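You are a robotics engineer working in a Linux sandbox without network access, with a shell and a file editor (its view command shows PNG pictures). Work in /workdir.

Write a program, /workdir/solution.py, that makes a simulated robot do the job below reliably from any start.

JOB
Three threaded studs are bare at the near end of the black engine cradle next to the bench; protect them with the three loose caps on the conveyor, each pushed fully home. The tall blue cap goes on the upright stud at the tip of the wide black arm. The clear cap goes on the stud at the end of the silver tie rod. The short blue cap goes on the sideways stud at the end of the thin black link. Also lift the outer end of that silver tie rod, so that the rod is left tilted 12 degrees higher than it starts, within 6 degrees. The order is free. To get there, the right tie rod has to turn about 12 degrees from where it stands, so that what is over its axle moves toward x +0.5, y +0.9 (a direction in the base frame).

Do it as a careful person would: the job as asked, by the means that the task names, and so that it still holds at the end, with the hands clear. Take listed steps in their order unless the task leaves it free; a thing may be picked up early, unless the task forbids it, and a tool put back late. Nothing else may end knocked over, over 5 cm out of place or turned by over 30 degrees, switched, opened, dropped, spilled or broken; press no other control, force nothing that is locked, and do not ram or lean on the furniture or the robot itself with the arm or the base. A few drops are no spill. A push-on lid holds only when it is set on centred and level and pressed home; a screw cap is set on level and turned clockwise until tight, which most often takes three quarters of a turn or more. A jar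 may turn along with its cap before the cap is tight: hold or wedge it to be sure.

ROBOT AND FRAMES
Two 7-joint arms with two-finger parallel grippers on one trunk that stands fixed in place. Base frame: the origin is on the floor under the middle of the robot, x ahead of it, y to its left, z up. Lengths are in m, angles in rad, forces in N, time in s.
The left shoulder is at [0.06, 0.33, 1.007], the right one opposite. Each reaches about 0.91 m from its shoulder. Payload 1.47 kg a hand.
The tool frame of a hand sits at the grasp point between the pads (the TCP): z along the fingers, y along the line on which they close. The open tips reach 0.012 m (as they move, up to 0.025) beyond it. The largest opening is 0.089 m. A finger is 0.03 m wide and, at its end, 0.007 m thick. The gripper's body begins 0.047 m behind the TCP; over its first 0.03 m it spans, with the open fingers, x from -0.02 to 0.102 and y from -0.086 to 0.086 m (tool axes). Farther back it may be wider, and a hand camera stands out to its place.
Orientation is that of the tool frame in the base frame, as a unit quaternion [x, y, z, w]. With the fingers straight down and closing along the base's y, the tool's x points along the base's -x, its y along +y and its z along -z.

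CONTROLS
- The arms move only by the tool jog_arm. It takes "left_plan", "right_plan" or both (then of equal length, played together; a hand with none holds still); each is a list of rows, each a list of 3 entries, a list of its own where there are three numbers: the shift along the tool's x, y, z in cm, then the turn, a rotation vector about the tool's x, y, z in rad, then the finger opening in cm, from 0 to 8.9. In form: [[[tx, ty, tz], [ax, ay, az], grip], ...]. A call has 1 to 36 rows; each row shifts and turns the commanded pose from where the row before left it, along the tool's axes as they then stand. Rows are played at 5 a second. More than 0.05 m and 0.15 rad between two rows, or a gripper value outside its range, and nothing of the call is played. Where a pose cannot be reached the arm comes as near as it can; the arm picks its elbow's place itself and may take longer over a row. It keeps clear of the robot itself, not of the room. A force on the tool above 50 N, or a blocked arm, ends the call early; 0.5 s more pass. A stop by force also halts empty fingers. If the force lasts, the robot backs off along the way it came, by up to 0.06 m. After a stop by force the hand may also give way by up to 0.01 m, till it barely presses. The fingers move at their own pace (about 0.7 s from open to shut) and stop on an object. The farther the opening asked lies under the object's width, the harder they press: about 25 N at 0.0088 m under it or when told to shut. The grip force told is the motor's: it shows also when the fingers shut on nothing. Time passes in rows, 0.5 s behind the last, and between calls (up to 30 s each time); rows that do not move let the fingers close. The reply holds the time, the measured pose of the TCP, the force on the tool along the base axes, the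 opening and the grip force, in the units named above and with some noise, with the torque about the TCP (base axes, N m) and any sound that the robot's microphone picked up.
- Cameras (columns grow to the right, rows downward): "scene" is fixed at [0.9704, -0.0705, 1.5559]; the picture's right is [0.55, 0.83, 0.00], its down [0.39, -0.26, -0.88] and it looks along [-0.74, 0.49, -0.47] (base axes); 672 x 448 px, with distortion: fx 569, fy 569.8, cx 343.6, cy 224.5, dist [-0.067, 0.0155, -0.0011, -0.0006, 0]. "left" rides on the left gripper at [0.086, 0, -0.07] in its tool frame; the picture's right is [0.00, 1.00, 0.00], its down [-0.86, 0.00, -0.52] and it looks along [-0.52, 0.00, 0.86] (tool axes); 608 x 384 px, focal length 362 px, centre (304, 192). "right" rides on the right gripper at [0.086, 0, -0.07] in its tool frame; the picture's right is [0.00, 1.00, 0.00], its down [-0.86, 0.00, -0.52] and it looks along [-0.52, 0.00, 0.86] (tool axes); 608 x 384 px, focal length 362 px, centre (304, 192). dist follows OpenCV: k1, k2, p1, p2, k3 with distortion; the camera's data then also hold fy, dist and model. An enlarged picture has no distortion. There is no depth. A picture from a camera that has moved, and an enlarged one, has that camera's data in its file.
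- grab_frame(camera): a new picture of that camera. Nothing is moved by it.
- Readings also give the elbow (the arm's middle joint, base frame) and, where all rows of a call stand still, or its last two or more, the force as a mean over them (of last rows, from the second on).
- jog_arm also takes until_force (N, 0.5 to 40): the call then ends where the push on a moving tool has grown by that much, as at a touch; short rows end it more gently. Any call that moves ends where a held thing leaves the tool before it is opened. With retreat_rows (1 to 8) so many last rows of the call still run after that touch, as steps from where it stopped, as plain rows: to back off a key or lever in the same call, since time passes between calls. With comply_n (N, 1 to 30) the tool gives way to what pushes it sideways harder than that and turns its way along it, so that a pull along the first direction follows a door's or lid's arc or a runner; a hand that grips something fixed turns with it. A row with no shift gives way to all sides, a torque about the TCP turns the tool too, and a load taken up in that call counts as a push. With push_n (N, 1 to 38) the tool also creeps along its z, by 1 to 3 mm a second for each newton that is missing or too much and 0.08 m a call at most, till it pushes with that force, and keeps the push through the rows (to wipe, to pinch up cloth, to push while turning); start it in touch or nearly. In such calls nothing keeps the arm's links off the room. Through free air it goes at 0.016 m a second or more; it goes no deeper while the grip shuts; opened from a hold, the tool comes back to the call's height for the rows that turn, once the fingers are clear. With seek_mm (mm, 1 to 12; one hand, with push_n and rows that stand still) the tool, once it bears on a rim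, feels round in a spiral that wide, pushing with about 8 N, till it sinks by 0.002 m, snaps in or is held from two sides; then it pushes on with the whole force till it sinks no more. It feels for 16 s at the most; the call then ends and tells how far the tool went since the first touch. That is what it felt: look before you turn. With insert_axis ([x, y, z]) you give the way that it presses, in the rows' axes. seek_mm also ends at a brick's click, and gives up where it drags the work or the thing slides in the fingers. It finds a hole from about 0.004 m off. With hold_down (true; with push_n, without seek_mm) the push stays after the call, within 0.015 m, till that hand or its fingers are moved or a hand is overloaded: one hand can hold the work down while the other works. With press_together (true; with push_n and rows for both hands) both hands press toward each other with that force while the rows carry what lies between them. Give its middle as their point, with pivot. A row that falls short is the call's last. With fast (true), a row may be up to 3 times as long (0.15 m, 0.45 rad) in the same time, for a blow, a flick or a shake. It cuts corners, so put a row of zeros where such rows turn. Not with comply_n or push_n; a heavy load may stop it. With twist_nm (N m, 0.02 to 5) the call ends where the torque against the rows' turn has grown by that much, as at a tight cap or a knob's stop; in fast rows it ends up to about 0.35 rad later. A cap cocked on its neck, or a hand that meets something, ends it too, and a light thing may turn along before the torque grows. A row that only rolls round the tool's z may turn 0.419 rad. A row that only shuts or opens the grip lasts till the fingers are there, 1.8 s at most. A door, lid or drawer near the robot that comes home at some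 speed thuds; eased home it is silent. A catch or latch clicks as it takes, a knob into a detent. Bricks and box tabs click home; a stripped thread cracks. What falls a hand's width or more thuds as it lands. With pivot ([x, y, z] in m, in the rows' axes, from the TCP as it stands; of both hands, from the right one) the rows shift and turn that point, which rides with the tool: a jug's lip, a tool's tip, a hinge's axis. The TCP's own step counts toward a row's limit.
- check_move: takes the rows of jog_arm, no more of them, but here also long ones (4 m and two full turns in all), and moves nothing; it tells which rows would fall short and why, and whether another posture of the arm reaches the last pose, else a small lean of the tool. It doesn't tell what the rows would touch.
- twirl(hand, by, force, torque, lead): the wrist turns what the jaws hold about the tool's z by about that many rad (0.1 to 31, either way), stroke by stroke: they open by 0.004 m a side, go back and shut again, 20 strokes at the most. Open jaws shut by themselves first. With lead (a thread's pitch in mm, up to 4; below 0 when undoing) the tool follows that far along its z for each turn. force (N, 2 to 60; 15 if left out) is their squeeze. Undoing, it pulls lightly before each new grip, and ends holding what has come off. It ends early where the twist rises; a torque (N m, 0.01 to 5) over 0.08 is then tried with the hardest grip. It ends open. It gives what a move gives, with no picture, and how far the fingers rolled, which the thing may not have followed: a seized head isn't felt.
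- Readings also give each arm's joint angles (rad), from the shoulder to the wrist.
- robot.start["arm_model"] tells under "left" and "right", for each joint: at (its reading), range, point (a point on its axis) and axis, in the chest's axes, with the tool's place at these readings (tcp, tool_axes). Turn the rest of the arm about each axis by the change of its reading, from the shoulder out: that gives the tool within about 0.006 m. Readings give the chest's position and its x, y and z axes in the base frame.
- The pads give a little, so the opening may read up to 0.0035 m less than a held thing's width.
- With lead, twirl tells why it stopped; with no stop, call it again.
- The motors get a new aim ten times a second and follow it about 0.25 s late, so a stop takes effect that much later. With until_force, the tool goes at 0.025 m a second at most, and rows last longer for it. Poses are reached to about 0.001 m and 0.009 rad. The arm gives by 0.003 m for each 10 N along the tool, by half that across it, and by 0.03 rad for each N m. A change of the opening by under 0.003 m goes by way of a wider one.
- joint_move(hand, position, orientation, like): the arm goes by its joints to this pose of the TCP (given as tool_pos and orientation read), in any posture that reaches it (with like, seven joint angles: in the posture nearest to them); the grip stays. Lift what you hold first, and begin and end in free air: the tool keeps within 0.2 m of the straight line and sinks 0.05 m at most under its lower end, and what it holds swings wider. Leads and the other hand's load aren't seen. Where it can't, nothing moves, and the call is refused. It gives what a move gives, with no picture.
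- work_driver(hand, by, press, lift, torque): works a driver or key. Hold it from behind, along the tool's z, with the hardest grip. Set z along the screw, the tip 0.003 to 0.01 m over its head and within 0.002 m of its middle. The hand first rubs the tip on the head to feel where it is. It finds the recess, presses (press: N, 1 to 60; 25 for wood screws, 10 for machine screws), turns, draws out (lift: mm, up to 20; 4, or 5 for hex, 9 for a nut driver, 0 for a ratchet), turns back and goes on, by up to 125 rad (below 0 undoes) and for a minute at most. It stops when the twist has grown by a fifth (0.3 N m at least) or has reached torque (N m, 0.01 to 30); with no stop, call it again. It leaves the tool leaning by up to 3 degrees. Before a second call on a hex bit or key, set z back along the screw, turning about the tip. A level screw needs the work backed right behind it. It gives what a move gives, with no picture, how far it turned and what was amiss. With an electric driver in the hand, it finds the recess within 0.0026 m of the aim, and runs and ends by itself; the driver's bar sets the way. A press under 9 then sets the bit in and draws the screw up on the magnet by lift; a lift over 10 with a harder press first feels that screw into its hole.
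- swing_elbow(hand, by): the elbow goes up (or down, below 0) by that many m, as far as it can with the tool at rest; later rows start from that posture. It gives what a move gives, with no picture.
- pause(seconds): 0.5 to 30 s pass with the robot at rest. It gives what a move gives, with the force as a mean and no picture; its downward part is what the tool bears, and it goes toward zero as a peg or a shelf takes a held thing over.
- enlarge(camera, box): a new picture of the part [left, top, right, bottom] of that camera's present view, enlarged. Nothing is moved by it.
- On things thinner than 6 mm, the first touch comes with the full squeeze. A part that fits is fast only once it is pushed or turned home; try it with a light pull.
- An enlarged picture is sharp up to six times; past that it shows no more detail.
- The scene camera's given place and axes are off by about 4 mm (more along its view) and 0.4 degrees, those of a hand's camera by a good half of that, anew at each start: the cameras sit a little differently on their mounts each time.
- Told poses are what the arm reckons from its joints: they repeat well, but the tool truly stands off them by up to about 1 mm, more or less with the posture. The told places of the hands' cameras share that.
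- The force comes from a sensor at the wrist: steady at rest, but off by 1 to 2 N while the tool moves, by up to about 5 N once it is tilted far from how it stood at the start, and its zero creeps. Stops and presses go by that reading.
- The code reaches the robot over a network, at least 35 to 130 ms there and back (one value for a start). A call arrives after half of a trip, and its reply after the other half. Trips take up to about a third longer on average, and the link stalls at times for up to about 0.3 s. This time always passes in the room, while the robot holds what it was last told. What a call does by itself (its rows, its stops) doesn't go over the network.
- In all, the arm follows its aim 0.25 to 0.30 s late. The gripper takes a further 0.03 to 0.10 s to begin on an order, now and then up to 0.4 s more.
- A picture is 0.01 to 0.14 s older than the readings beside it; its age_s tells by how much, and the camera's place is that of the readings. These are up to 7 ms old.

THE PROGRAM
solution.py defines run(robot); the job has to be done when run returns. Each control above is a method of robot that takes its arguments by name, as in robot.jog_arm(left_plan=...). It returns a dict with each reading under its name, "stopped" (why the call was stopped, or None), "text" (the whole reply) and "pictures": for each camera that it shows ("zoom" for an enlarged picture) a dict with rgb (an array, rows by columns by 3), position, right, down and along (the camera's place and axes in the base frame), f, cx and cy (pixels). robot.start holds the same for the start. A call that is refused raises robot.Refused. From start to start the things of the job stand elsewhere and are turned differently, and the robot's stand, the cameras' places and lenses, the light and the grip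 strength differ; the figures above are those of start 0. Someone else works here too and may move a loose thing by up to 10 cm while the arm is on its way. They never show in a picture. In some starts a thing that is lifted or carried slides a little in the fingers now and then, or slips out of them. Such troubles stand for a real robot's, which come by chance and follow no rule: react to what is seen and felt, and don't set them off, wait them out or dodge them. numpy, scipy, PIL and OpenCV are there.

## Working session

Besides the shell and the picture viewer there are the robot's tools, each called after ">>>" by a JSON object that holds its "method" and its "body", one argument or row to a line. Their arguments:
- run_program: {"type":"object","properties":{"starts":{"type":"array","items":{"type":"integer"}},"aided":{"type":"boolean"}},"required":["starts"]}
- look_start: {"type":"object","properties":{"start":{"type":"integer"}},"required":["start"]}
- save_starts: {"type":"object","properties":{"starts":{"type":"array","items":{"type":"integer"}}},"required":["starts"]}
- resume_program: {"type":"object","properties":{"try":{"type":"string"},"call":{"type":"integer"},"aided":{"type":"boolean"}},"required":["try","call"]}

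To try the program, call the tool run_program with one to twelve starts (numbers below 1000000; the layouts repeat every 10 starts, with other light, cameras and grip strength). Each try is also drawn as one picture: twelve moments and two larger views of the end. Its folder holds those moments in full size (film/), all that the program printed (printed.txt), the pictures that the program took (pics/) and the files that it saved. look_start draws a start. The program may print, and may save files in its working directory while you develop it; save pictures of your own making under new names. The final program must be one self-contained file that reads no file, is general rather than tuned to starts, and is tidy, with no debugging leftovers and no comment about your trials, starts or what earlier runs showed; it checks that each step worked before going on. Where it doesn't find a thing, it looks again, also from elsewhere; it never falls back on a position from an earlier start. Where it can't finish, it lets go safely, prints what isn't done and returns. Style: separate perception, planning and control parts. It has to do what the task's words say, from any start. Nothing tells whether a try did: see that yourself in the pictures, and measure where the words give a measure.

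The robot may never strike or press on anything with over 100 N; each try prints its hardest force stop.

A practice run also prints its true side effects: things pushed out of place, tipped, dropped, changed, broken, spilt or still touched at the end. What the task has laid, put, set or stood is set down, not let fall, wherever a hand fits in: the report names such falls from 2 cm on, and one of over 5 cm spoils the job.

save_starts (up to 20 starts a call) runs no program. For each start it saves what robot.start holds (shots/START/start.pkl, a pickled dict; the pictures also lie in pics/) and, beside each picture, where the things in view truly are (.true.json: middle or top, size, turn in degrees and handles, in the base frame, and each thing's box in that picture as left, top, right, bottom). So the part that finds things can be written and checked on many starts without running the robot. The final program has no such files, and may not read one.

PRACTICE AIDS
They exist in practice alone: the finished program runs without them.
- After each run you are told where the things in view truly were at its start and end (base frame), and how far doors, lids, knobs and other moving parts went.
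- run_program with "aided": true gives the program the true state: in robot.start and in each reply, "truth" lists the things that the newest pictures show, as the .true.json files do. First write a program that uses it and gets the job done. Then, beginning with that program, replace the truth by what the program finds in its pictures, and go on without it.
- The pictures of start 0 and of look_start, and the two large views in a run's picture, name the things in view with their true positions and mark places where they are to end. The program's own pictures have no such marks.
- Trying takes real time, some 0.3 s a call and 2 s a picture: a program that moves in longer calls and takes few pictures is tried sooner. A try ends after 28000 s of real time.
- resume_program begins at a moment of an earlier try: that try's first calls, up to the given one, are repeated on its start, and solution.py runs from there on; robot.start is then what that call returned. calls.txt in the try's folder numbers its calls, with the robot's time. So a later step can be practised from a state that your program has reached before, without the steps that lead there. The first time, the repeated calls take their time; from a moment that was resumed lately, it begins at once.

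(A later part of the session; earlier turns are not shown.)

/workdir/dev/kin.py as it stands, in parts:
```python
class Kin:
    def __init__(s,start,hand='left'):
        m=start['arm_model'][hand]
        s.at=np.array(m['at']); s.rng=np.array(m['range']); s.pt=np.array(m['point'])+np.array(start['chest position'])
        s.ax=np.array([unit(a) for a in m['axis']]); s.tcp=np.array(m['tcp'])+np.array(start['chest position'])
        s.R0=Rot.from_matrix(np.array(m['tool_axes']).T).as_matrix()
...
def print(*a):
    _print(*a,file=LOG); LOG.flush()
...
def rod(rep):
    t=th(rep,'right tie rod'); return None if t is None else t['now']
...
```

View /workdir/pics/a.png

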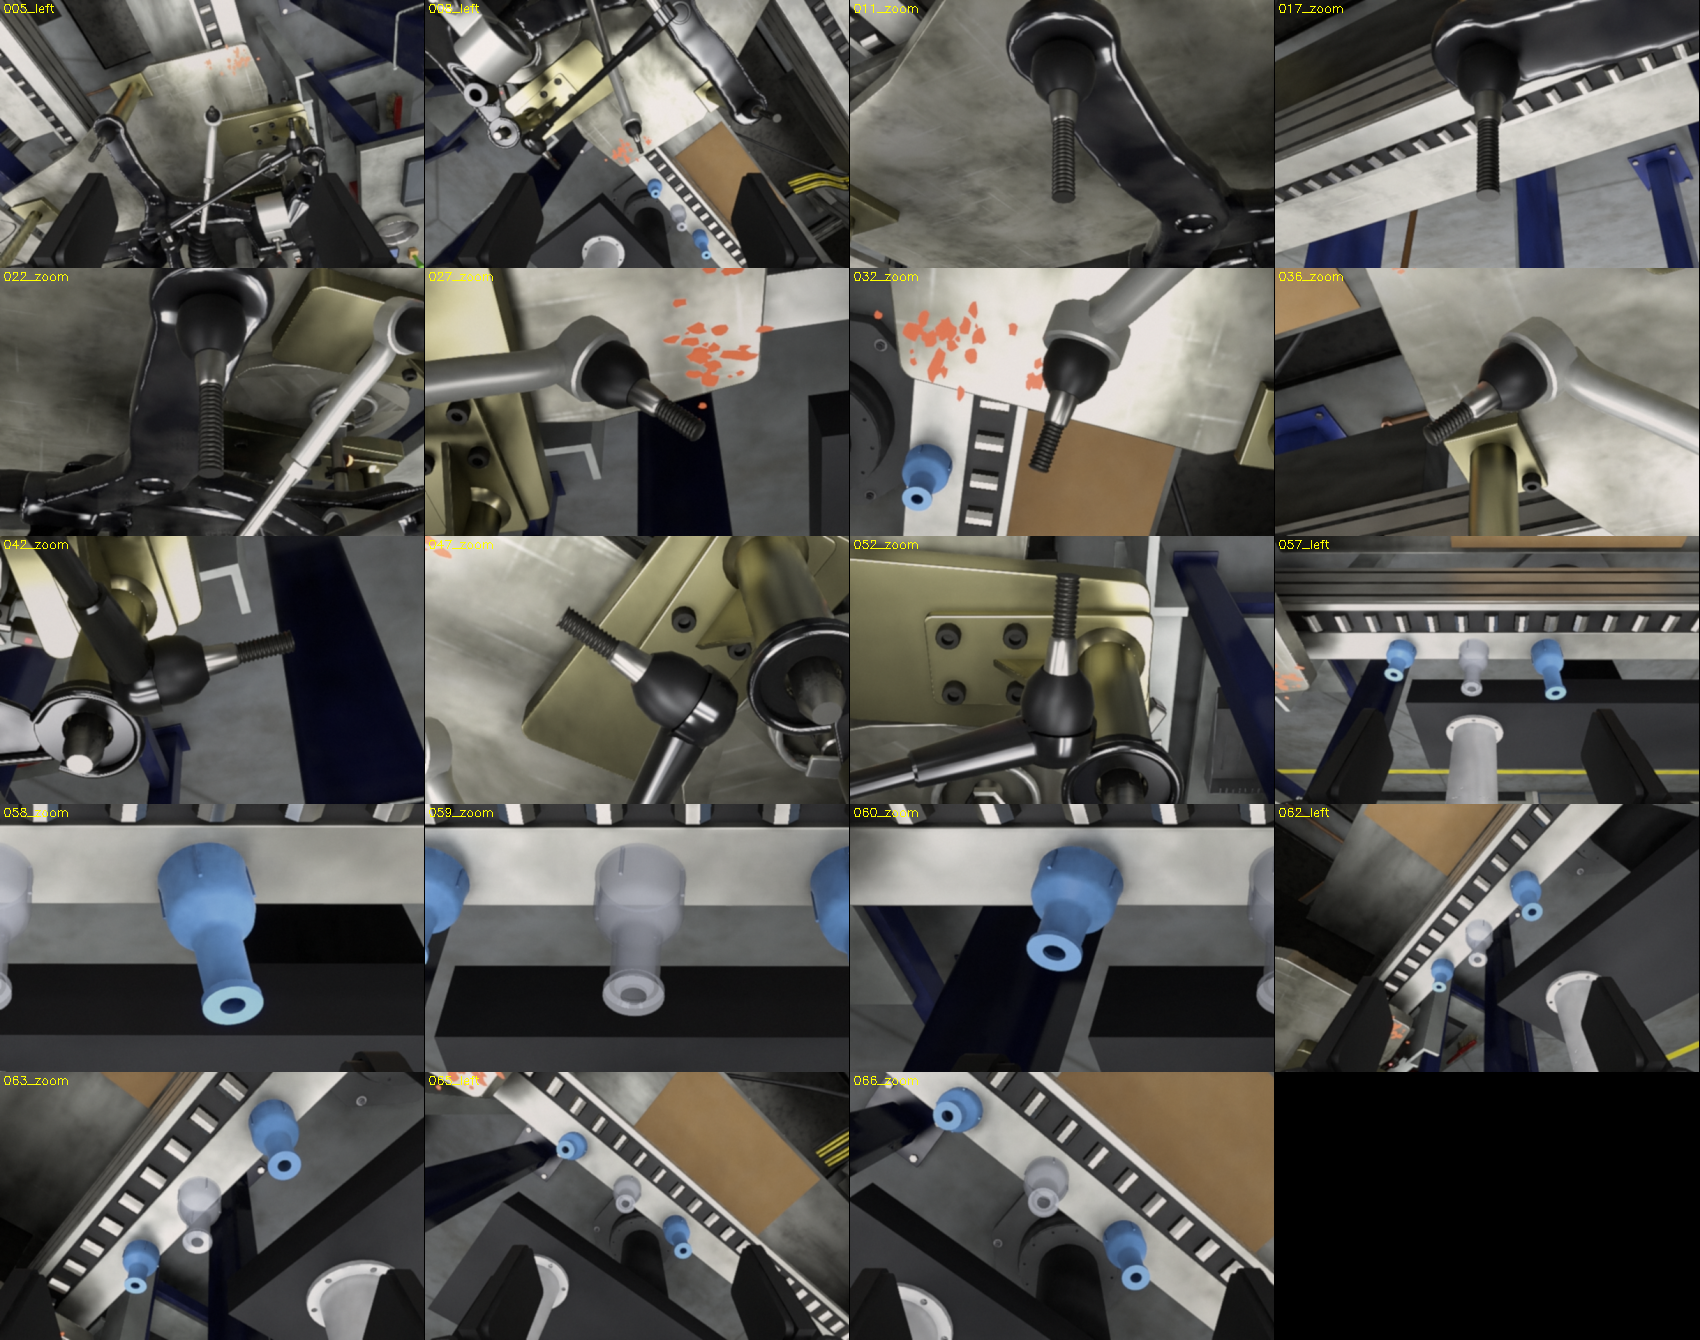

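```bash
cd /workdir/dev
cat > p0.py <<'EOF'
"""Cap the three bare studs of the engine cradle and raise the end of its tie rod.

The left hand does the work; the right one is moved out of its way.

    models       shapes and dimensions of the caps, the cradle's near end and the hand
    perception   fits the models' outlines to pictures of the left hand's camera
    planning     chooses views, grasps and paths that the arm reaches and that are clear
    control      guarded moves, picking, pushing on and lifting
    the job      the order of the steps, with their checks and second tries

Lengths are in m and places in the base frame, unless a comment says otherwise.
"""

import itertools
from dataclasses import dataclass, field, replace

import cv2
import numpy as np
from scipy.spatial.transform import Rotation

MM = 0.001
UP = np.array([0.0, 0.0, 1.0])


# ======================================================================================
# Geometry
# ======================================================================================

def unit(v):
    v = np.asarray(v, float)
    return v / np.linalg.norm(v, axis=-1, keepdims=True)


def across(v, axis):
    """The part of v that is at right angles to the unit vector axis."""
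    return v - np.multiply.outer(v @ axis, axis)


def rotation(rotvec):
    return cv2.Rodrigues(np.asarray(rotvec, float))[0]


def rotvec(matrix):
    return Rotation.from_matrix(matrix).as_rotvec()


def angle_between(a, b):
    return np.arctan2(np.linalg.norm(np.cross(a, b)), a @ b)


def direction(azimuth, elevation=0.0):
    return np.array([np.cos(azimuth) * np.cos(elevation), np.sin(azimuth) * np.cos(elevation),
                     np.sin(elevation)])


def frame(z, x_hint):
    """Axes (as columns) with the given z, and x as near to the hint as it can be."""
    z = unit(z)
    x = unit(across(np.asarray(x_hint, float), z))
    return np.column_stack([x, np.cross(z, x), z])


@dataclass(frozen=True, eq=False)
class Pose:
    """A rigid placement: origin p and axes R (columns)."""
    p: np.ndarray = field(default_factory=lambda: np.zeros(3))
    R: np.ndarray = field(default_factory=lambda: np.eye(3))

    @staticmethod
    def turn(point, turn_vector):
        """The rotation by turn_vector about a point."""
        R = rotation(turn_vector)
        return Pose(point - R @ point, R)

    def __matmul__(self, other):
        return Pose(self.p + self.R @ other.p, self.R @ other.R)

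    def apply(self, points):
        return points @ self.R.T + self.p

    def inverse(self):
        return Pose(-self.R.T @ self.p, self.R.T)

    def shifted(self, shift):
        return Pose(self.p + shift, self.R)


class Shape:
    """A solid of revolution, from its (height, radius) corners in mm.

    rims are the circles that show as edges from every side; blind is the range of
    heights whose outline is of no use because it runs into another part.
    """

    def __init__(self, corners, rims=(), blind=(0, 0)):
        self.corners = np.array(corners, float) * MM
        self.rims = np.array(rims, float).reshape(-1, 2) * MM
        self.blind = np.array(blind, float) * MM
        self.length = self.corners[-1, 0]
        self.middle = (self.corners[0, 0] + self.length) / 2
        self.width = self.corners[:, 1].max()

    def radius(self, height):
        return np.interp(height, *self.corners.T, left=0.0, right=0.0)


@dataclass(frozen=True, eq=False)
class Solid:
    """A shape at a place: height 0 lies at origin, and heights grow along axis."""
    shape: Shape
    origin: np.ndarray
    axis: np.ndarray

    def at(self, height):
        return self.origin + np.multiply.outer(height, self.axis)

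    @property
    def centre(self):
        return self.at(self.shape.middle)

    @property
    def tip(self):
        return self.at(self.shape.length)

    def moved(self, pose):
        return replace(self, origin=pose.apply(self.origin), axis=pose.R @ self.axis)

    def shifted(self, shift):
        return replace(self, origin=self.origin + shift)

    def hides(self, points, eye):
        """Which of the points lie behind this solid, seen from the eye."""
        rays = unit(eye - points)
        reach = np.clip(((self.centre - points) * rays).sum(1), 0.0, None)
        span = self.shape.length - self.shape.middle + self.shape.width
        steps = np.clip(reach[:, None] + np.linspace(-span, span, 48), MM, None)
        local = points[:, None] + rays[:, None] * steps[..., None] - self.origin
        height = local @ self.axis
        radial = np.sqrt(np.clip((local ** 2).sum(-1) - height ** 2, 0.0, None))
        return (radial < self.shape.radius(height) - 0.3 * MM).any(1)

    def outline(self, eye, spacing):
        """Points on the edges that are seen from the eye, with their tangents."""
        to_eye = eye - self.origin
        eye_height, eye_radius = to_eye @ self.axis, np.linalg.norm(across(to_eye, self.axis)) + 1e-9
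        near = across(to_eye, self.axis) / eye_radius
        side = np.cross(self.axis, near)
        corners = self.shape.corners
        closed = np.vstack([[corners[0, 0], 0.0], corners, [corners[-1, 0], 0.0]])
        points, tangents = [], []

        def ring(angles):
            return np.outer(np.cos(angles), near) + np.outer(np.sin(angles), side)

        def faces_eye(a, b, angles):
            dh, dr = b - a
            return dh * (eye_radius * np.cos(angles) - a[1]) > dr * (eye_height - a[0])

        def circle(radius):
            count = max(6, int(2 * np.pi * radius / spacing))
            return (np.arange(count) + 0.5) * 2 * np.pi / count

        def add_arc(height, radius, angles):
            points.append(self.at(height) + radius * ring(angles))
            tangents.append(ring(angles + np.pi / 2))

        for (h0, r0), (h1, r1) in zip(corners[:-1], corners[1:]):
            if h1 - h0 < MM:
                continue
            slope = (r1 - r0) / (h1 - h0)
            cosine = (r0 + slope * (eye_height - h0)) / eye_radius
            if abs(cosine) >= 1:
                continue
            count = max(1, round(np.hypot(h1 - h0, r1 - r0) / spacing))
            heights = h0 + (np.arange(count) + 0.5) / count * (h1 - h0)
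            for outward in ring(np.arccos(cosine) * np.array([1.0, -1.0])):
                points.append(self.at(heights) + np.outer(r0 + slope * (heights - h0), outward))
                tangents.append(np.tile(unit(self.axis + slope * outward), (count, 1)))
        for before, corner, after in zip(closed[:-2], closed[1:-1], closed[2:]):
            if not (np.abs(self.shape.rims - corner).sum(1) < 1e-6).any():
                angles = circle(corner[1])
                add_arc(*corner, angles[faces_eye(before, corner, angles) != faces_eye(corner, after, angles)])
        for height, radius in self.shape.rims:
            add_arc(height, radius, circle(radius))

        points, tangents = np.vstack(points), np.vstack(tangents)
        height = (points - self.origin) @ self.axis
        keep = ~self.hides(points, eye) & ~((height > self.shape.blind[0]) & (height < self.shape.blind[1]))
        return points[keep], tangents[keep]


EOF
cat > p2.py <<'EOF'
# ======================================================================================
# Perception: pictures, edges and fits
# ======================================================================================

EDGE_LEVEL = 0.035      # the step in tone, per pixel, at which an edge counts half
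MOUNT_SPREAD = np.r_[[1.5 * MM] * 3, [np.radians(0.15)] * 3]
VIEW_SPREAD = 0.4 * MM  # how far the arm's reckoning of one view may be off


class View:
    """One picture, with the place that the robot told for its camera."""

    def __init__(self, picture):
        axes = np.column_stack([picture["right"], picture["down"], picture["along"]])
        self.told = Pose(np.array(picture["position"], float), Rotation.from_matrix(axes).as_matrix())
        self.focal = picture["f"]
        self.centre = np.array([picture["cx"], picture["cy"]]) - 0.5
        self.rgb = cv2.GaussianBlur(np.asarray(picture["rgb"], np.float32) / 255, (0, 0), 1.0)
        self.tone = np.log(self.rgb + 0.12)
        self.size = np.array(self.rgb.shape[1::-1])

    def project(self, camera, points):
        """Pixels and depths of points, for the camera at the given pose."""
        local = (points - camera.p) @ camera.R
        depth = np.maximum(local[..., 2], 0.01)
        return self.centre + self.focal * local[..., :2] / depth[..., None], depth

    def normals(self, camera, points, tangents):
        """The picture's directions across the edges at these points."""
        along = unit(self.project(camera, points + MM * tangents)[0] - self.project(camera, points)[0])
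        return np.stack([-along[..., 1], along[..., 0]], -1)

    def contains(self, pixels, border=3):
        return ((pixels >= border) & (pixels <= self.size - 1 - border)).all(-1)

    def edge_profiles(self, pixels, normals, reach):
        """Edge strength (0 to 1) along each normal, from -reach to reach pixels."""
        offsets, strip = np.arange(-reach - 1, reach + 2), np.arange(-3, 4)
        along = np.stack([normals[:, 1], -normals[:, 0]], -1)
        grid = (pixels[:, None, None] + offsets[:, None, None] * normals[:, None, None]
                + strip[:, None] * along[:, None, None]).astype(np.float32)
        tones = cv2.remap(self.tone, grid.reshape(len(pixels), -1, 2), None, cv2.INTER_LINEAR,
                          borderMode=cv2.BORDER_REPLICATE).reshape(*grid.shape[:3], 3).mean(2)
        step = np.sqrt(((tones[:, 2:] - tones[:, :-2]) ** 2).mean(-1)) / 2
        return step / (step + EDGE_LEVEL)


@dataclass
class Edges:
    """The edges that one view shows for an outline."""
    points: np.ndarray      # on the model
    ways: np.ndarray        # unit directions across the edge and the line of sight
    misses: np.ndarray      # how far along those the picture's edge lies
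    strengths: np.ndarray

    @property
    def support(self):
        """The share of the outline that the picture confirms."""
        return np.mean(np.clip(self.strengths / 0.4, 0, 1) * np.exp(-(self.misses / (0.8 * MM)) ** 2))


def match_edges(view, camera, points, tangents, slack, slide=0.0):
    """Find the picture's edge within slack of each outline point.

    With slide, the whole outline is first shifted in the picture, by up to that much,
    to where it meets the most edges. Returns None if the outline is not in view.
    """
    pixels, depth = view.project(camera, points)
    seen = view.contains(pixels)
    if seen.sum() < 12:
        return None
    points, tangents, pixels, depth = points[seen], tangents[seen], pixels[seen], depth[seen]
    normals = view.normals(camera, points, tangents)
    scale = view.focal / depth.mean()
    slack, slide = max(slack * scale, 1.5), slide * scale
    reach = int(np.ceil(slide + 2 * slack)) + 1
    strength = view.edge_profiles(pixels, normals, reach)
    offsets, rows = np.arange(-reach, reach + 1), np.arange(len(points))
    peaks = strength * (strength >= cv2.dilate(strength, np.ones((1, 3), np.uint8)))
    peaks[:, [0, -1]] = 0

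    expected = np.zeros(len(points))
    if slide >= 1:
        blurred = cv2.GaussianBlur(peaks, (0, 0), sigmaX=slack / 2, sigmaY=0.01)
        shifts = np.mgrid[-slide:slide:31j, -slide:slide:31j].reshape(2, -1).T
        shifts = shifts[np.linalg.norm(shifts, axis=1) <= slide]
        scores = blurred[rows, np.rint(shifts @ normals.T).astype(int) + reach].sum(1)
        expected = normals @ shifts[np.argmax(scores)]

    rating = peaks * np.exp(-((offsets - expected[:, None]) / slack) ** 2)
    best = np.clip(np.argmax(rating, 1), 1, 2 * reach - 1)
    low, top, high = (strength[rows, best + k] for k in (-1, 0, 1))
    found = offsets[best] + np.clip((high - low) / (2 * np.maximum(2 * top - low - high, 1e-6)), -0.5, 0.5)
    top = np.where(np.abs(found - expected) < 1.5 * slack, top, 0.0)
    ways = np.column_stack([normals, -(normals * (pixels - view.centre)).sum(1) / view.focal])
    length = np.linalg.norm(ways, axis=1)
    return Edges(points, (ways / length[:, None]) @ camera.R.T, found * depth / view.focal / length, top)


@dataclass
class Body:
    """Solids that move as one in a fit, with the views that show them.

    shift and turn tell how far from the given place they may plausibly be, along and
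    about the columns of axes; the turn is about pivot. masks are solids in front.
    """
    solids: list
    views: list
    shift: object = 10 * MM
    turn: object = np.radians(3)
    pivot: np.ndarray = None
    axes: np.ndarray = field(default_factory=lambda: np.eye(3))
    masks: tuple = ()
    motion: Pose = field(default_factory=Pose)
    supports: list = field(default_factory=list)

    def __post_init__(self):
        if self.pivot is None:
            self.pivot = self.solids[0].centre

    @property
    def fitted(self):
        return self.solids[0].moved(self.motion)

    @property
    def support(self):
        return float(np.mean(self.supports)) if self.supports else 0.0

    def outline(self, eye, spacing):
        return joint_outline([s.moved(self.motion) for s in self.solids], eye, spacing, self.masks)


def joint_outline(solids, eye, spacing, masks=()):
    """The outline of several solids, less what they and the masks hide of each other."""
    points, tangents = [], []
    for solid in solids:
        p, t = solid.outline(eye, spacing)
        for other in [*solids, *masks]:
            if other is not solid:
                keep = ~other.hides(p, eye)
                p, t = p[keep], t[keep]
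        points.append(p)
        tangents.append(t)
    return np.vstack(points), np.vstack(tangents)


class Camera:
    """The hand's camera. mount is how it truly sits off the place that the robot tells."""

    def __init__(self):
        self.mount = Pose()

    def pose(self, view):
        return view.told @ self.mount

    def fit(self, bodies, slide=6 * MM, calibrate=False):
        """Move the bodies (and, with calibrate, the mount) till outlines and edges agree."""
        views = list(dict.fromkeys(v for body in bodies for v in body.views))
        spreads = [MOUNT_SPREAD if calibrate else np.full(6, 1e-9)]
        spreads += [np.r_[np.broadcast_to(b.shift, 3), np.broadcast_to(b.turn, 3)] + 1e-9 for b in bodies]
        spreads += [np.full(6, VIEW_SPREAD if len(views) > 1 else 1e-9) * [1, 1, 1, 2, 2, 2] for _ in views]
        spread = np.concatenate(spreads)
        state = np.zeros((len(spreads), 6))
        mount = self.mount

        def small_pose(row):
            return Pose(row[:3], rotation(row[3:]))

        for slack, slide_now in [(2 * MM, slide), (1.5 * MM, slide / 2), (1.2 * MM, 0), (MM, 0), (0.8 * MM, 0),
                                 (0.8 * MM, 0)]:
            blocks, misses, weights = [], [], []
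            for i, body in enumerate(bodies):
                body.supports = []
                for view in body.views:
                    k = 1 + len(bodies) + views.index(view)
                    camera = self.pose(view) @ small_pose(state[k])
                    edges = match_edges(view, camera, *body.outline(camera.p, 1.5 * MM), slack, slide_now)
                    if edges is None:
                        continue
                    body.supports.append(edges.support)
                    block = np.zeros((len(edges.points), *state.shape))
                    lever = np.cross(edges.points - body.motion.apply(body.pivot), edges.ways)
                    block[:, 1 + i] = np.hstack([edges.ways @ body.axes, lever @ body.axes])
                    lever = np.cross(edges.points - camera.p, edges.ways)
                    block[:, 0] = block[:, k] = -np.hstack([edges.ways @ camera.R, lever @ camera.R])
                    blocks.append(block.reshape(len(block), -1))
                    misses.append(edges.misses)
                    weights.append(edges.strengths ** 2 / (0.6 * MM) ** 2)
            if not blocks:
                break
            jacobian, miss, weight = np.vstack(blocks) * spread, np.concatenate(misses), np.concatenate(weights)
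            step, trust = np.zeros(len(spread)), np.ones(len(miss))
            for _ in range(6):
                weighted = jacobian.T * (weight * trust)
                step = np.linalg.solve(weighted @ jacobian + np.eye(len(spread)),
                                       weighted @ miss - state.ravel() / spread)
                trust = 1 / (1 + ((miss - jacobian @ step) / (slack / 2)) ** 2) ** 2
            state += (step * spread).reshape(state.shape)
            self.mount = mount @ small_pose(state[0])
            for body, row in zip(bodies, state[1:]):
                body.motion = Pose.turn(body.pivot, body.axes @ row[3:]).shifted(body.axes @ row[:3])
        return bodies


EOF
cat > dv.py <<'EOF'
import pickle,sys,glob,time,json
def load(s): 
    dy,out=pickle.load(open(f'/workdir/runs/009_start{s}/views.pkl','rb'))
    d={}
    for tag,pic,p,R in out: d.setdefault(tag,[]).append(View(pic))
    return dy,d
def draw(view,cam,solids,spacing=1.5*MM,col=(0,0,255),img=None,masks=()):
    if img is None: img=np.ascontiguousarray((np.clip(view.rgb,0,1)**0.7*255).astype(np.uint8)[...,::-1])
    c=cam.pose(view); P,T=joint_outline(solids,c.p,spacing,masks)
    for u,v in view.project(c,P)[0]:
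        if 0<=u<img.shape[1]-1 and 0<=v<img.shape[0]-1: cv2.circle(img,(int(u*16),int(v*16)),12,col,-1,cv2.LINE_AA,4)
    return img
def crop(img,view,cam,P,w=300,h=300):
    u,v=view.project(cam.pose(view),P)[0]; l=int(np.clip(u-w/2,0,img.shape[1]-w)); t=int(np.clip(v-h/2,0,img.shape[0]-h)); return img[t:t+h,l:l+w]
def tile(ims,cols,path='/workdir/pics/a.png',sc=1):
    ims=list(ims)
    while len(ims)%cols: ims.append(ims[0]*0)
    m=np.vstack([np.hstack(ims[i:i+cols]) for i in range(0,len(ims),cols)])
    if sc!=1: m=cv2.resize(m,None,fx=sc,fy=sc,interpolation=cv2.INTER_AREA)
    cv2.imwrite(path,m)
np.set_printoptions(precision=4,suppress=True,linewidth=170)
EOF
cat > g1.py <<'EOF'
for f in ('p0.py','p2.py','dv.py'): exec(open(f).read())
exec(open('shapes_try.py').read())
TR={'B':([0.575,0.533,1.027],[0,0,1]),'T':([0.414,0.607,0.945],[-0.21,-0.7,0.69]),'L':([0.279,0.696,0.991],[-0.08,-0.98,-0.16])}
CP={'tall':0.22,'clear':0.32,'short':0.42}
scat={k:[] for k in SH}; ims=[]
for s in (0,3,6,7,9,11):
    dy,d=load(s); cam=Camera(); t0=time.time()
    bodies={k:Body([Solid(SH[k],np.array(o)+dy,unit(a))],d[k]) for k,(o,a) in TR.items()}
    for i,(k,y) in enumerate(CP.items()):
        bodies[k]=Body([Solid(SH[k],np.array([0.327,y,0.775])+dy,UP)],[d['Cz'][i]]+d['C2'],turn=0)
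    cam.fit(list(bodies.values()),calibrate=True)
    print(s,'mount',cam.mount.p*1000,np.degrees(rotvec(cam.mount.R)),round(time.time()-t0,1))
    for k,b in bodies.items():
        f=b.fitted
        print('   ',k,((f.origin-b.solids[0].origin)*1000).round(1),f.axis.round(3),np.round(b.supports,2))
        for v in b.views:
            c=cam.pose(v); e=match_edges(v,c,*f.outline(c.p,0.4*MM),1.5*MM,1.5*MM)
            if e is None: continue
            P,T=f.outline(c.p,0.4*MM)
            Q=e.points+e.ways*e.misses[:,None]-f.origin
            ok=(e.strengths>0.45)&(np.abs(np.sum(e.ways*np.cross(f.axis,unit(across(Q,f.axis))),1))<0.3)
            scat[k].append(np.column_stack([Q@f.axis,np.linalg.norm(across(Q,f.axis),axis=1)])[ok]*1000)
            if s==3: ims.append(crop(draw(v,cam,[f]),v,cam,f.centre,280,300))
tile(ims,6)
S=9; rows=[]
for k in SH:
    im=np.full((24*S,105*S,3),255,np.uint8)
    for h in range(-20,85,5):
        cv2.line(im,((h+22)*S,0),((h+22)*S,24*S),(220,220,220),1); cv2.putText(im,str(h),((h+22)*S-6,24*S-3),0,0.35,(0,0,0),1)
    for r in range(0,24,2):
        cv2.line(im,(0,(24-r)*S),(105*S,(24-r)*S),(220,220,220),1); cv2.putText(im,str(r),(0,(24-r)*S+4),0,0.35,(0,0,0),1)
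    cv2.polylines(im,[np.int32(np.column_stack([(SH[k].corners[:,0]*1000+22)*S,(24-SH[k].corners[:,1]*1000)*S]))],False,(0,0,255),1)
    for h,r in np.vstack(scat[k]):
        x,y=int((h+22)*S),int((24-r)*S)
        if 0<=x<im.shape[1] and 0<=y<im.shape[0]: im[y,x]=(120,0,0)
    cv2.putText(im,k,(30,20),0,0.6,(0,0,0),1); rows.append(im)
tile(rows,2,'/workdir/pics/b.png')
EOF
cat > shapes_try.py <<'EOF'
def stud(boot,taper,thread,housing=()):
    return Shape([*housing,*boot,(boot[-1][0],taper[0]),(taper[1],taper[2]),(taper[1],thread[0]),(thread[1],thread[0])],rims=[(thread[1],thread[0])],blind=(-99,1))
def cap(skirt,neck,flange,length,hole):
    return Shape([*skirt,(length-3,neck),(length-3,flange),(length,flange)],rims=[skirt[0],(length,flange),(length,hole)])
SH={'B':stud([(0,14),(8,15.5),(15,13.5),(22,8)],(6.5,35,5.3),(4.8,73)),
'T':stud([(0,14),(7,15),(14,13),(21,8)],(7,35,5.5),(5,58)),
'L':stud([(0,13.5),(7,14.7),(14,12.5),(20,7.5)],(6.3,33,5),(4.6,56)),
'tall':cap([(0,19),(27,19),(34,16.5),(43,10)],10,12,78,5),
'clear':cap([(0,20),(26,20),(33,17),(41,10.5)],10.5,12.5,72,5),
'short':cap([(0,18),(17,18),(22,15),(28,9.5)],9.5,11.5,48,5)}
EOF
python3 g1.py
```

```text
0 mount [-2.1059  0.0558  0.1823] [-0.4047 -0.328  -0.1665] 0.7
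    B [ 0.7 -0.3 -2.1] [0.    0.007 1.   ] [0.83 0.79 0.8 ]
    T [0.9 1.6 1.1] [-0.19  -0.694  0.694] [0.82 0.63 0.73]
    L [1.6 0.8 1.2] [-0.072 -0.986 -0.15 ] [0.84 0.84 0.84]
    tall [2.  1.  1.6] [-0.  0.  1.] [0.82 0.65 0.7 ]
    clear [ 1.7 -0.3  1.8] [-0.  0.  1.] [0.81 0.65 0.62]
    short [ 1.7 -1.   2. ] [0. 0. 1.] [0.73 0.57 0.53]
3 mount [0.4185 1.4417 2.1782] [-0.3719 -0.1344 -0.1084] 0.8
    B [ 0.9 -0.3 -2.7] [-0.005 -0.008  1.   ] [0.83 0.65 0.82]
    T [0.7 1.  0. ] [-0.185 -0.692  0.698] [0.77 0.63 0.67]
    L [ 1.5 -0.   0.4] [-0.08  -0.984 -0.16 ] [0.8  0.81 0.8 ]
    tall [1.7 0.6 1.8] [-0. -0.  1.] [0.8  0.7  0.66]
    clear [ 1.4 -0.7  2.2] [0. 0. 1.] [0.7  0.74 0.63]
    short [ 1.4 -1.4  2.4] [0. 0. 1.] [0.72 0.57 0.53]
6 mount [-1.0436 -1.1924  1.6745] [-0.078  -0.0384  0.0309] 0.7
    B [-0.8  0.6 -1.5] [-0.003 -0.01   1.   ] [0.86 0.69 0.86]
    T [-0.7  1.2  1.5] [-0.19  -0.692  0.696] [0.8  0.64 0.7 ]
    L [-0.3  0.4  2.3] [-0.078 -0.983 -0.164] [0.83 0.8  0.82]
    tall [0.4 1.5 3.4] [ 0. -0.  1.] [0.79 0.68 0.7 ]
    clear [0.2 0.4 3. ] [-0. -0.  1.] [0.7  0.74 0.67]
    short [-0.  -0.5  3.1] [0. 0. 1.] [0.69 0.63 0.56]
7 mount [-1.835  -1.8826 -0.1763] [-0.0867 -0.1234  0.0373] 0.6
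    B [ 0.8 -3.  -1.9] [ 0.001 -0.     1.   ] [0.83 0.73 0.8 ]
    T [ 1.2 -1.2  1.3] [-0.193 -0.689  0.699] [0.82 0.63 0.71]
    L [ 2.2 -1.4  1.7] [-0.082 -0.984 -0.156] [0.8  0.79 0.83]
    tall [ 0.7 -0.7  2.9] [ 0. -0.  1.] [0.81 0.72 0.72]
    clear [ 0.7 -1.9  2.5] [-0. -0.  1.] [0.74 0.76 0.68]
    short [ 0.5 -2.9  1.9] [0. 0. 1.] [0.69 0.62 0.55]
9 mount [ 0.8457  0.2965 -0.9844] [-0.2493 -0.1032 -0.0881] 0.7
    B [ 0.7 -1.2 -2.9] [-0.006 -0.007  1.   ] [0.83 0.67 0.81]
    T [-0.   0.4 -0.3] [-0.189 -0.693  0.696] [0.8  0.63 0.7 ]
    L [ 0.8 -0.5  0.2] [-0.083 -0.984 -0.159] [0.84 0.8  0.84]
    tall [0.7 0.6 0.9] [0. 0. 1.] [0.83 0.67 0.69]
    clear [ 1.  -0.9  1.5] [0. 0. 1.] [0.73 0.77 0.63]
    short [ 1.5 -1.7  2.3] [-0.  0.  1.] [0.75 0.59 0.59]
11 mount [-1.2272 -0.3368  1.6744] [-0.2506 -0.2358 -0.1072] 0.8
    B [ 1.5 -0.4 -2.3] [-0.003  0.     1.   ] [0.85 0.85 0.84]
    T [ 0.9  2.1 -0.6] [-0.2   -0.692  0.694] [0.8 0.6 0.7]
    L [1.8 0.3 0.8] [-0.08  -0.984 -0.161] [0.86 0.82 0.86]
    tall [1.8 1.  2.1] [-0. -0.  1.] [0.82 0.65 0.68]
    clear [ 2.  -0.1  2.2] [-0.  0.  1.] [0.78 0.76 0.66]
    short [ 2.4 -0.6  2.7] [0. 0. 1.] [0.72 0.59 0.57]
```

View /workdir/pics/b.png

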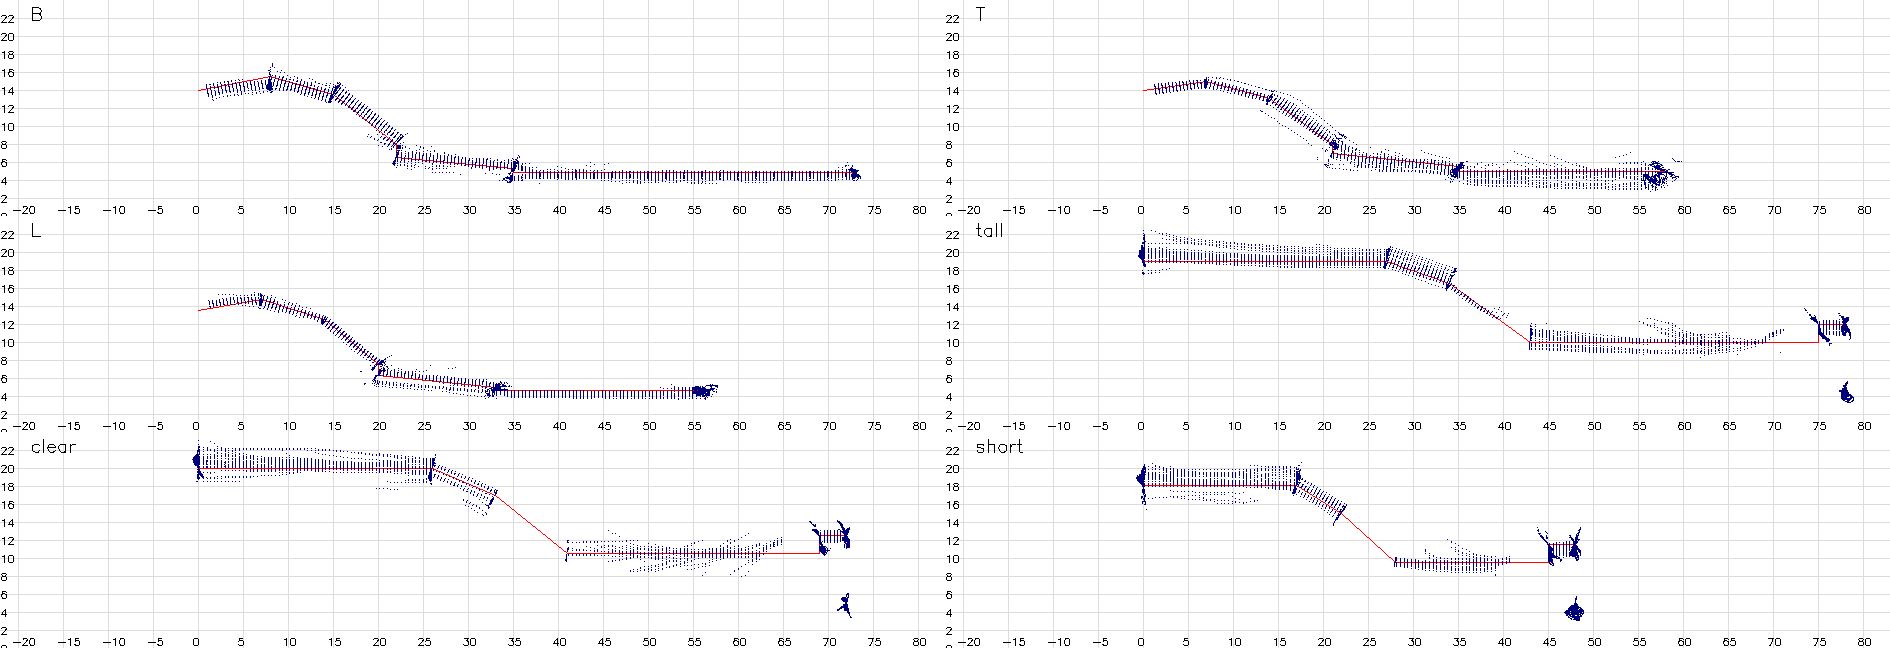

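```bash
cd /workdir; ls; ls dev; wc -l dev/*.py
```

```text
dev
pics
runs
shots
solution.py
start0
dv.py
e1.py
e2.py
e3.py
e4.py
e5.py
e6.py
e7.py
g1.py
kin.py
lib.py
log.txt
mk.sh
mont.py
p0.py
p2.py
shapes_try.py
t1.py
   21 dev/dv.py
   24 dev/e1.py
   29 dev/e2.py
   34 dev/e3.py
   38 dev/e4.py
   51 dev/e5.py
   64 dev/e6.py
   40 dev/e7.py
   37 dev/g1.py
   53 dev/kin.py
   70 dev/lib.py
   12 dev/mont.py
  191 dev/p0.py
  204 dev/p2.py
   10 dev/shapes_try.py
   22 dev/t1.py
  900 total
```

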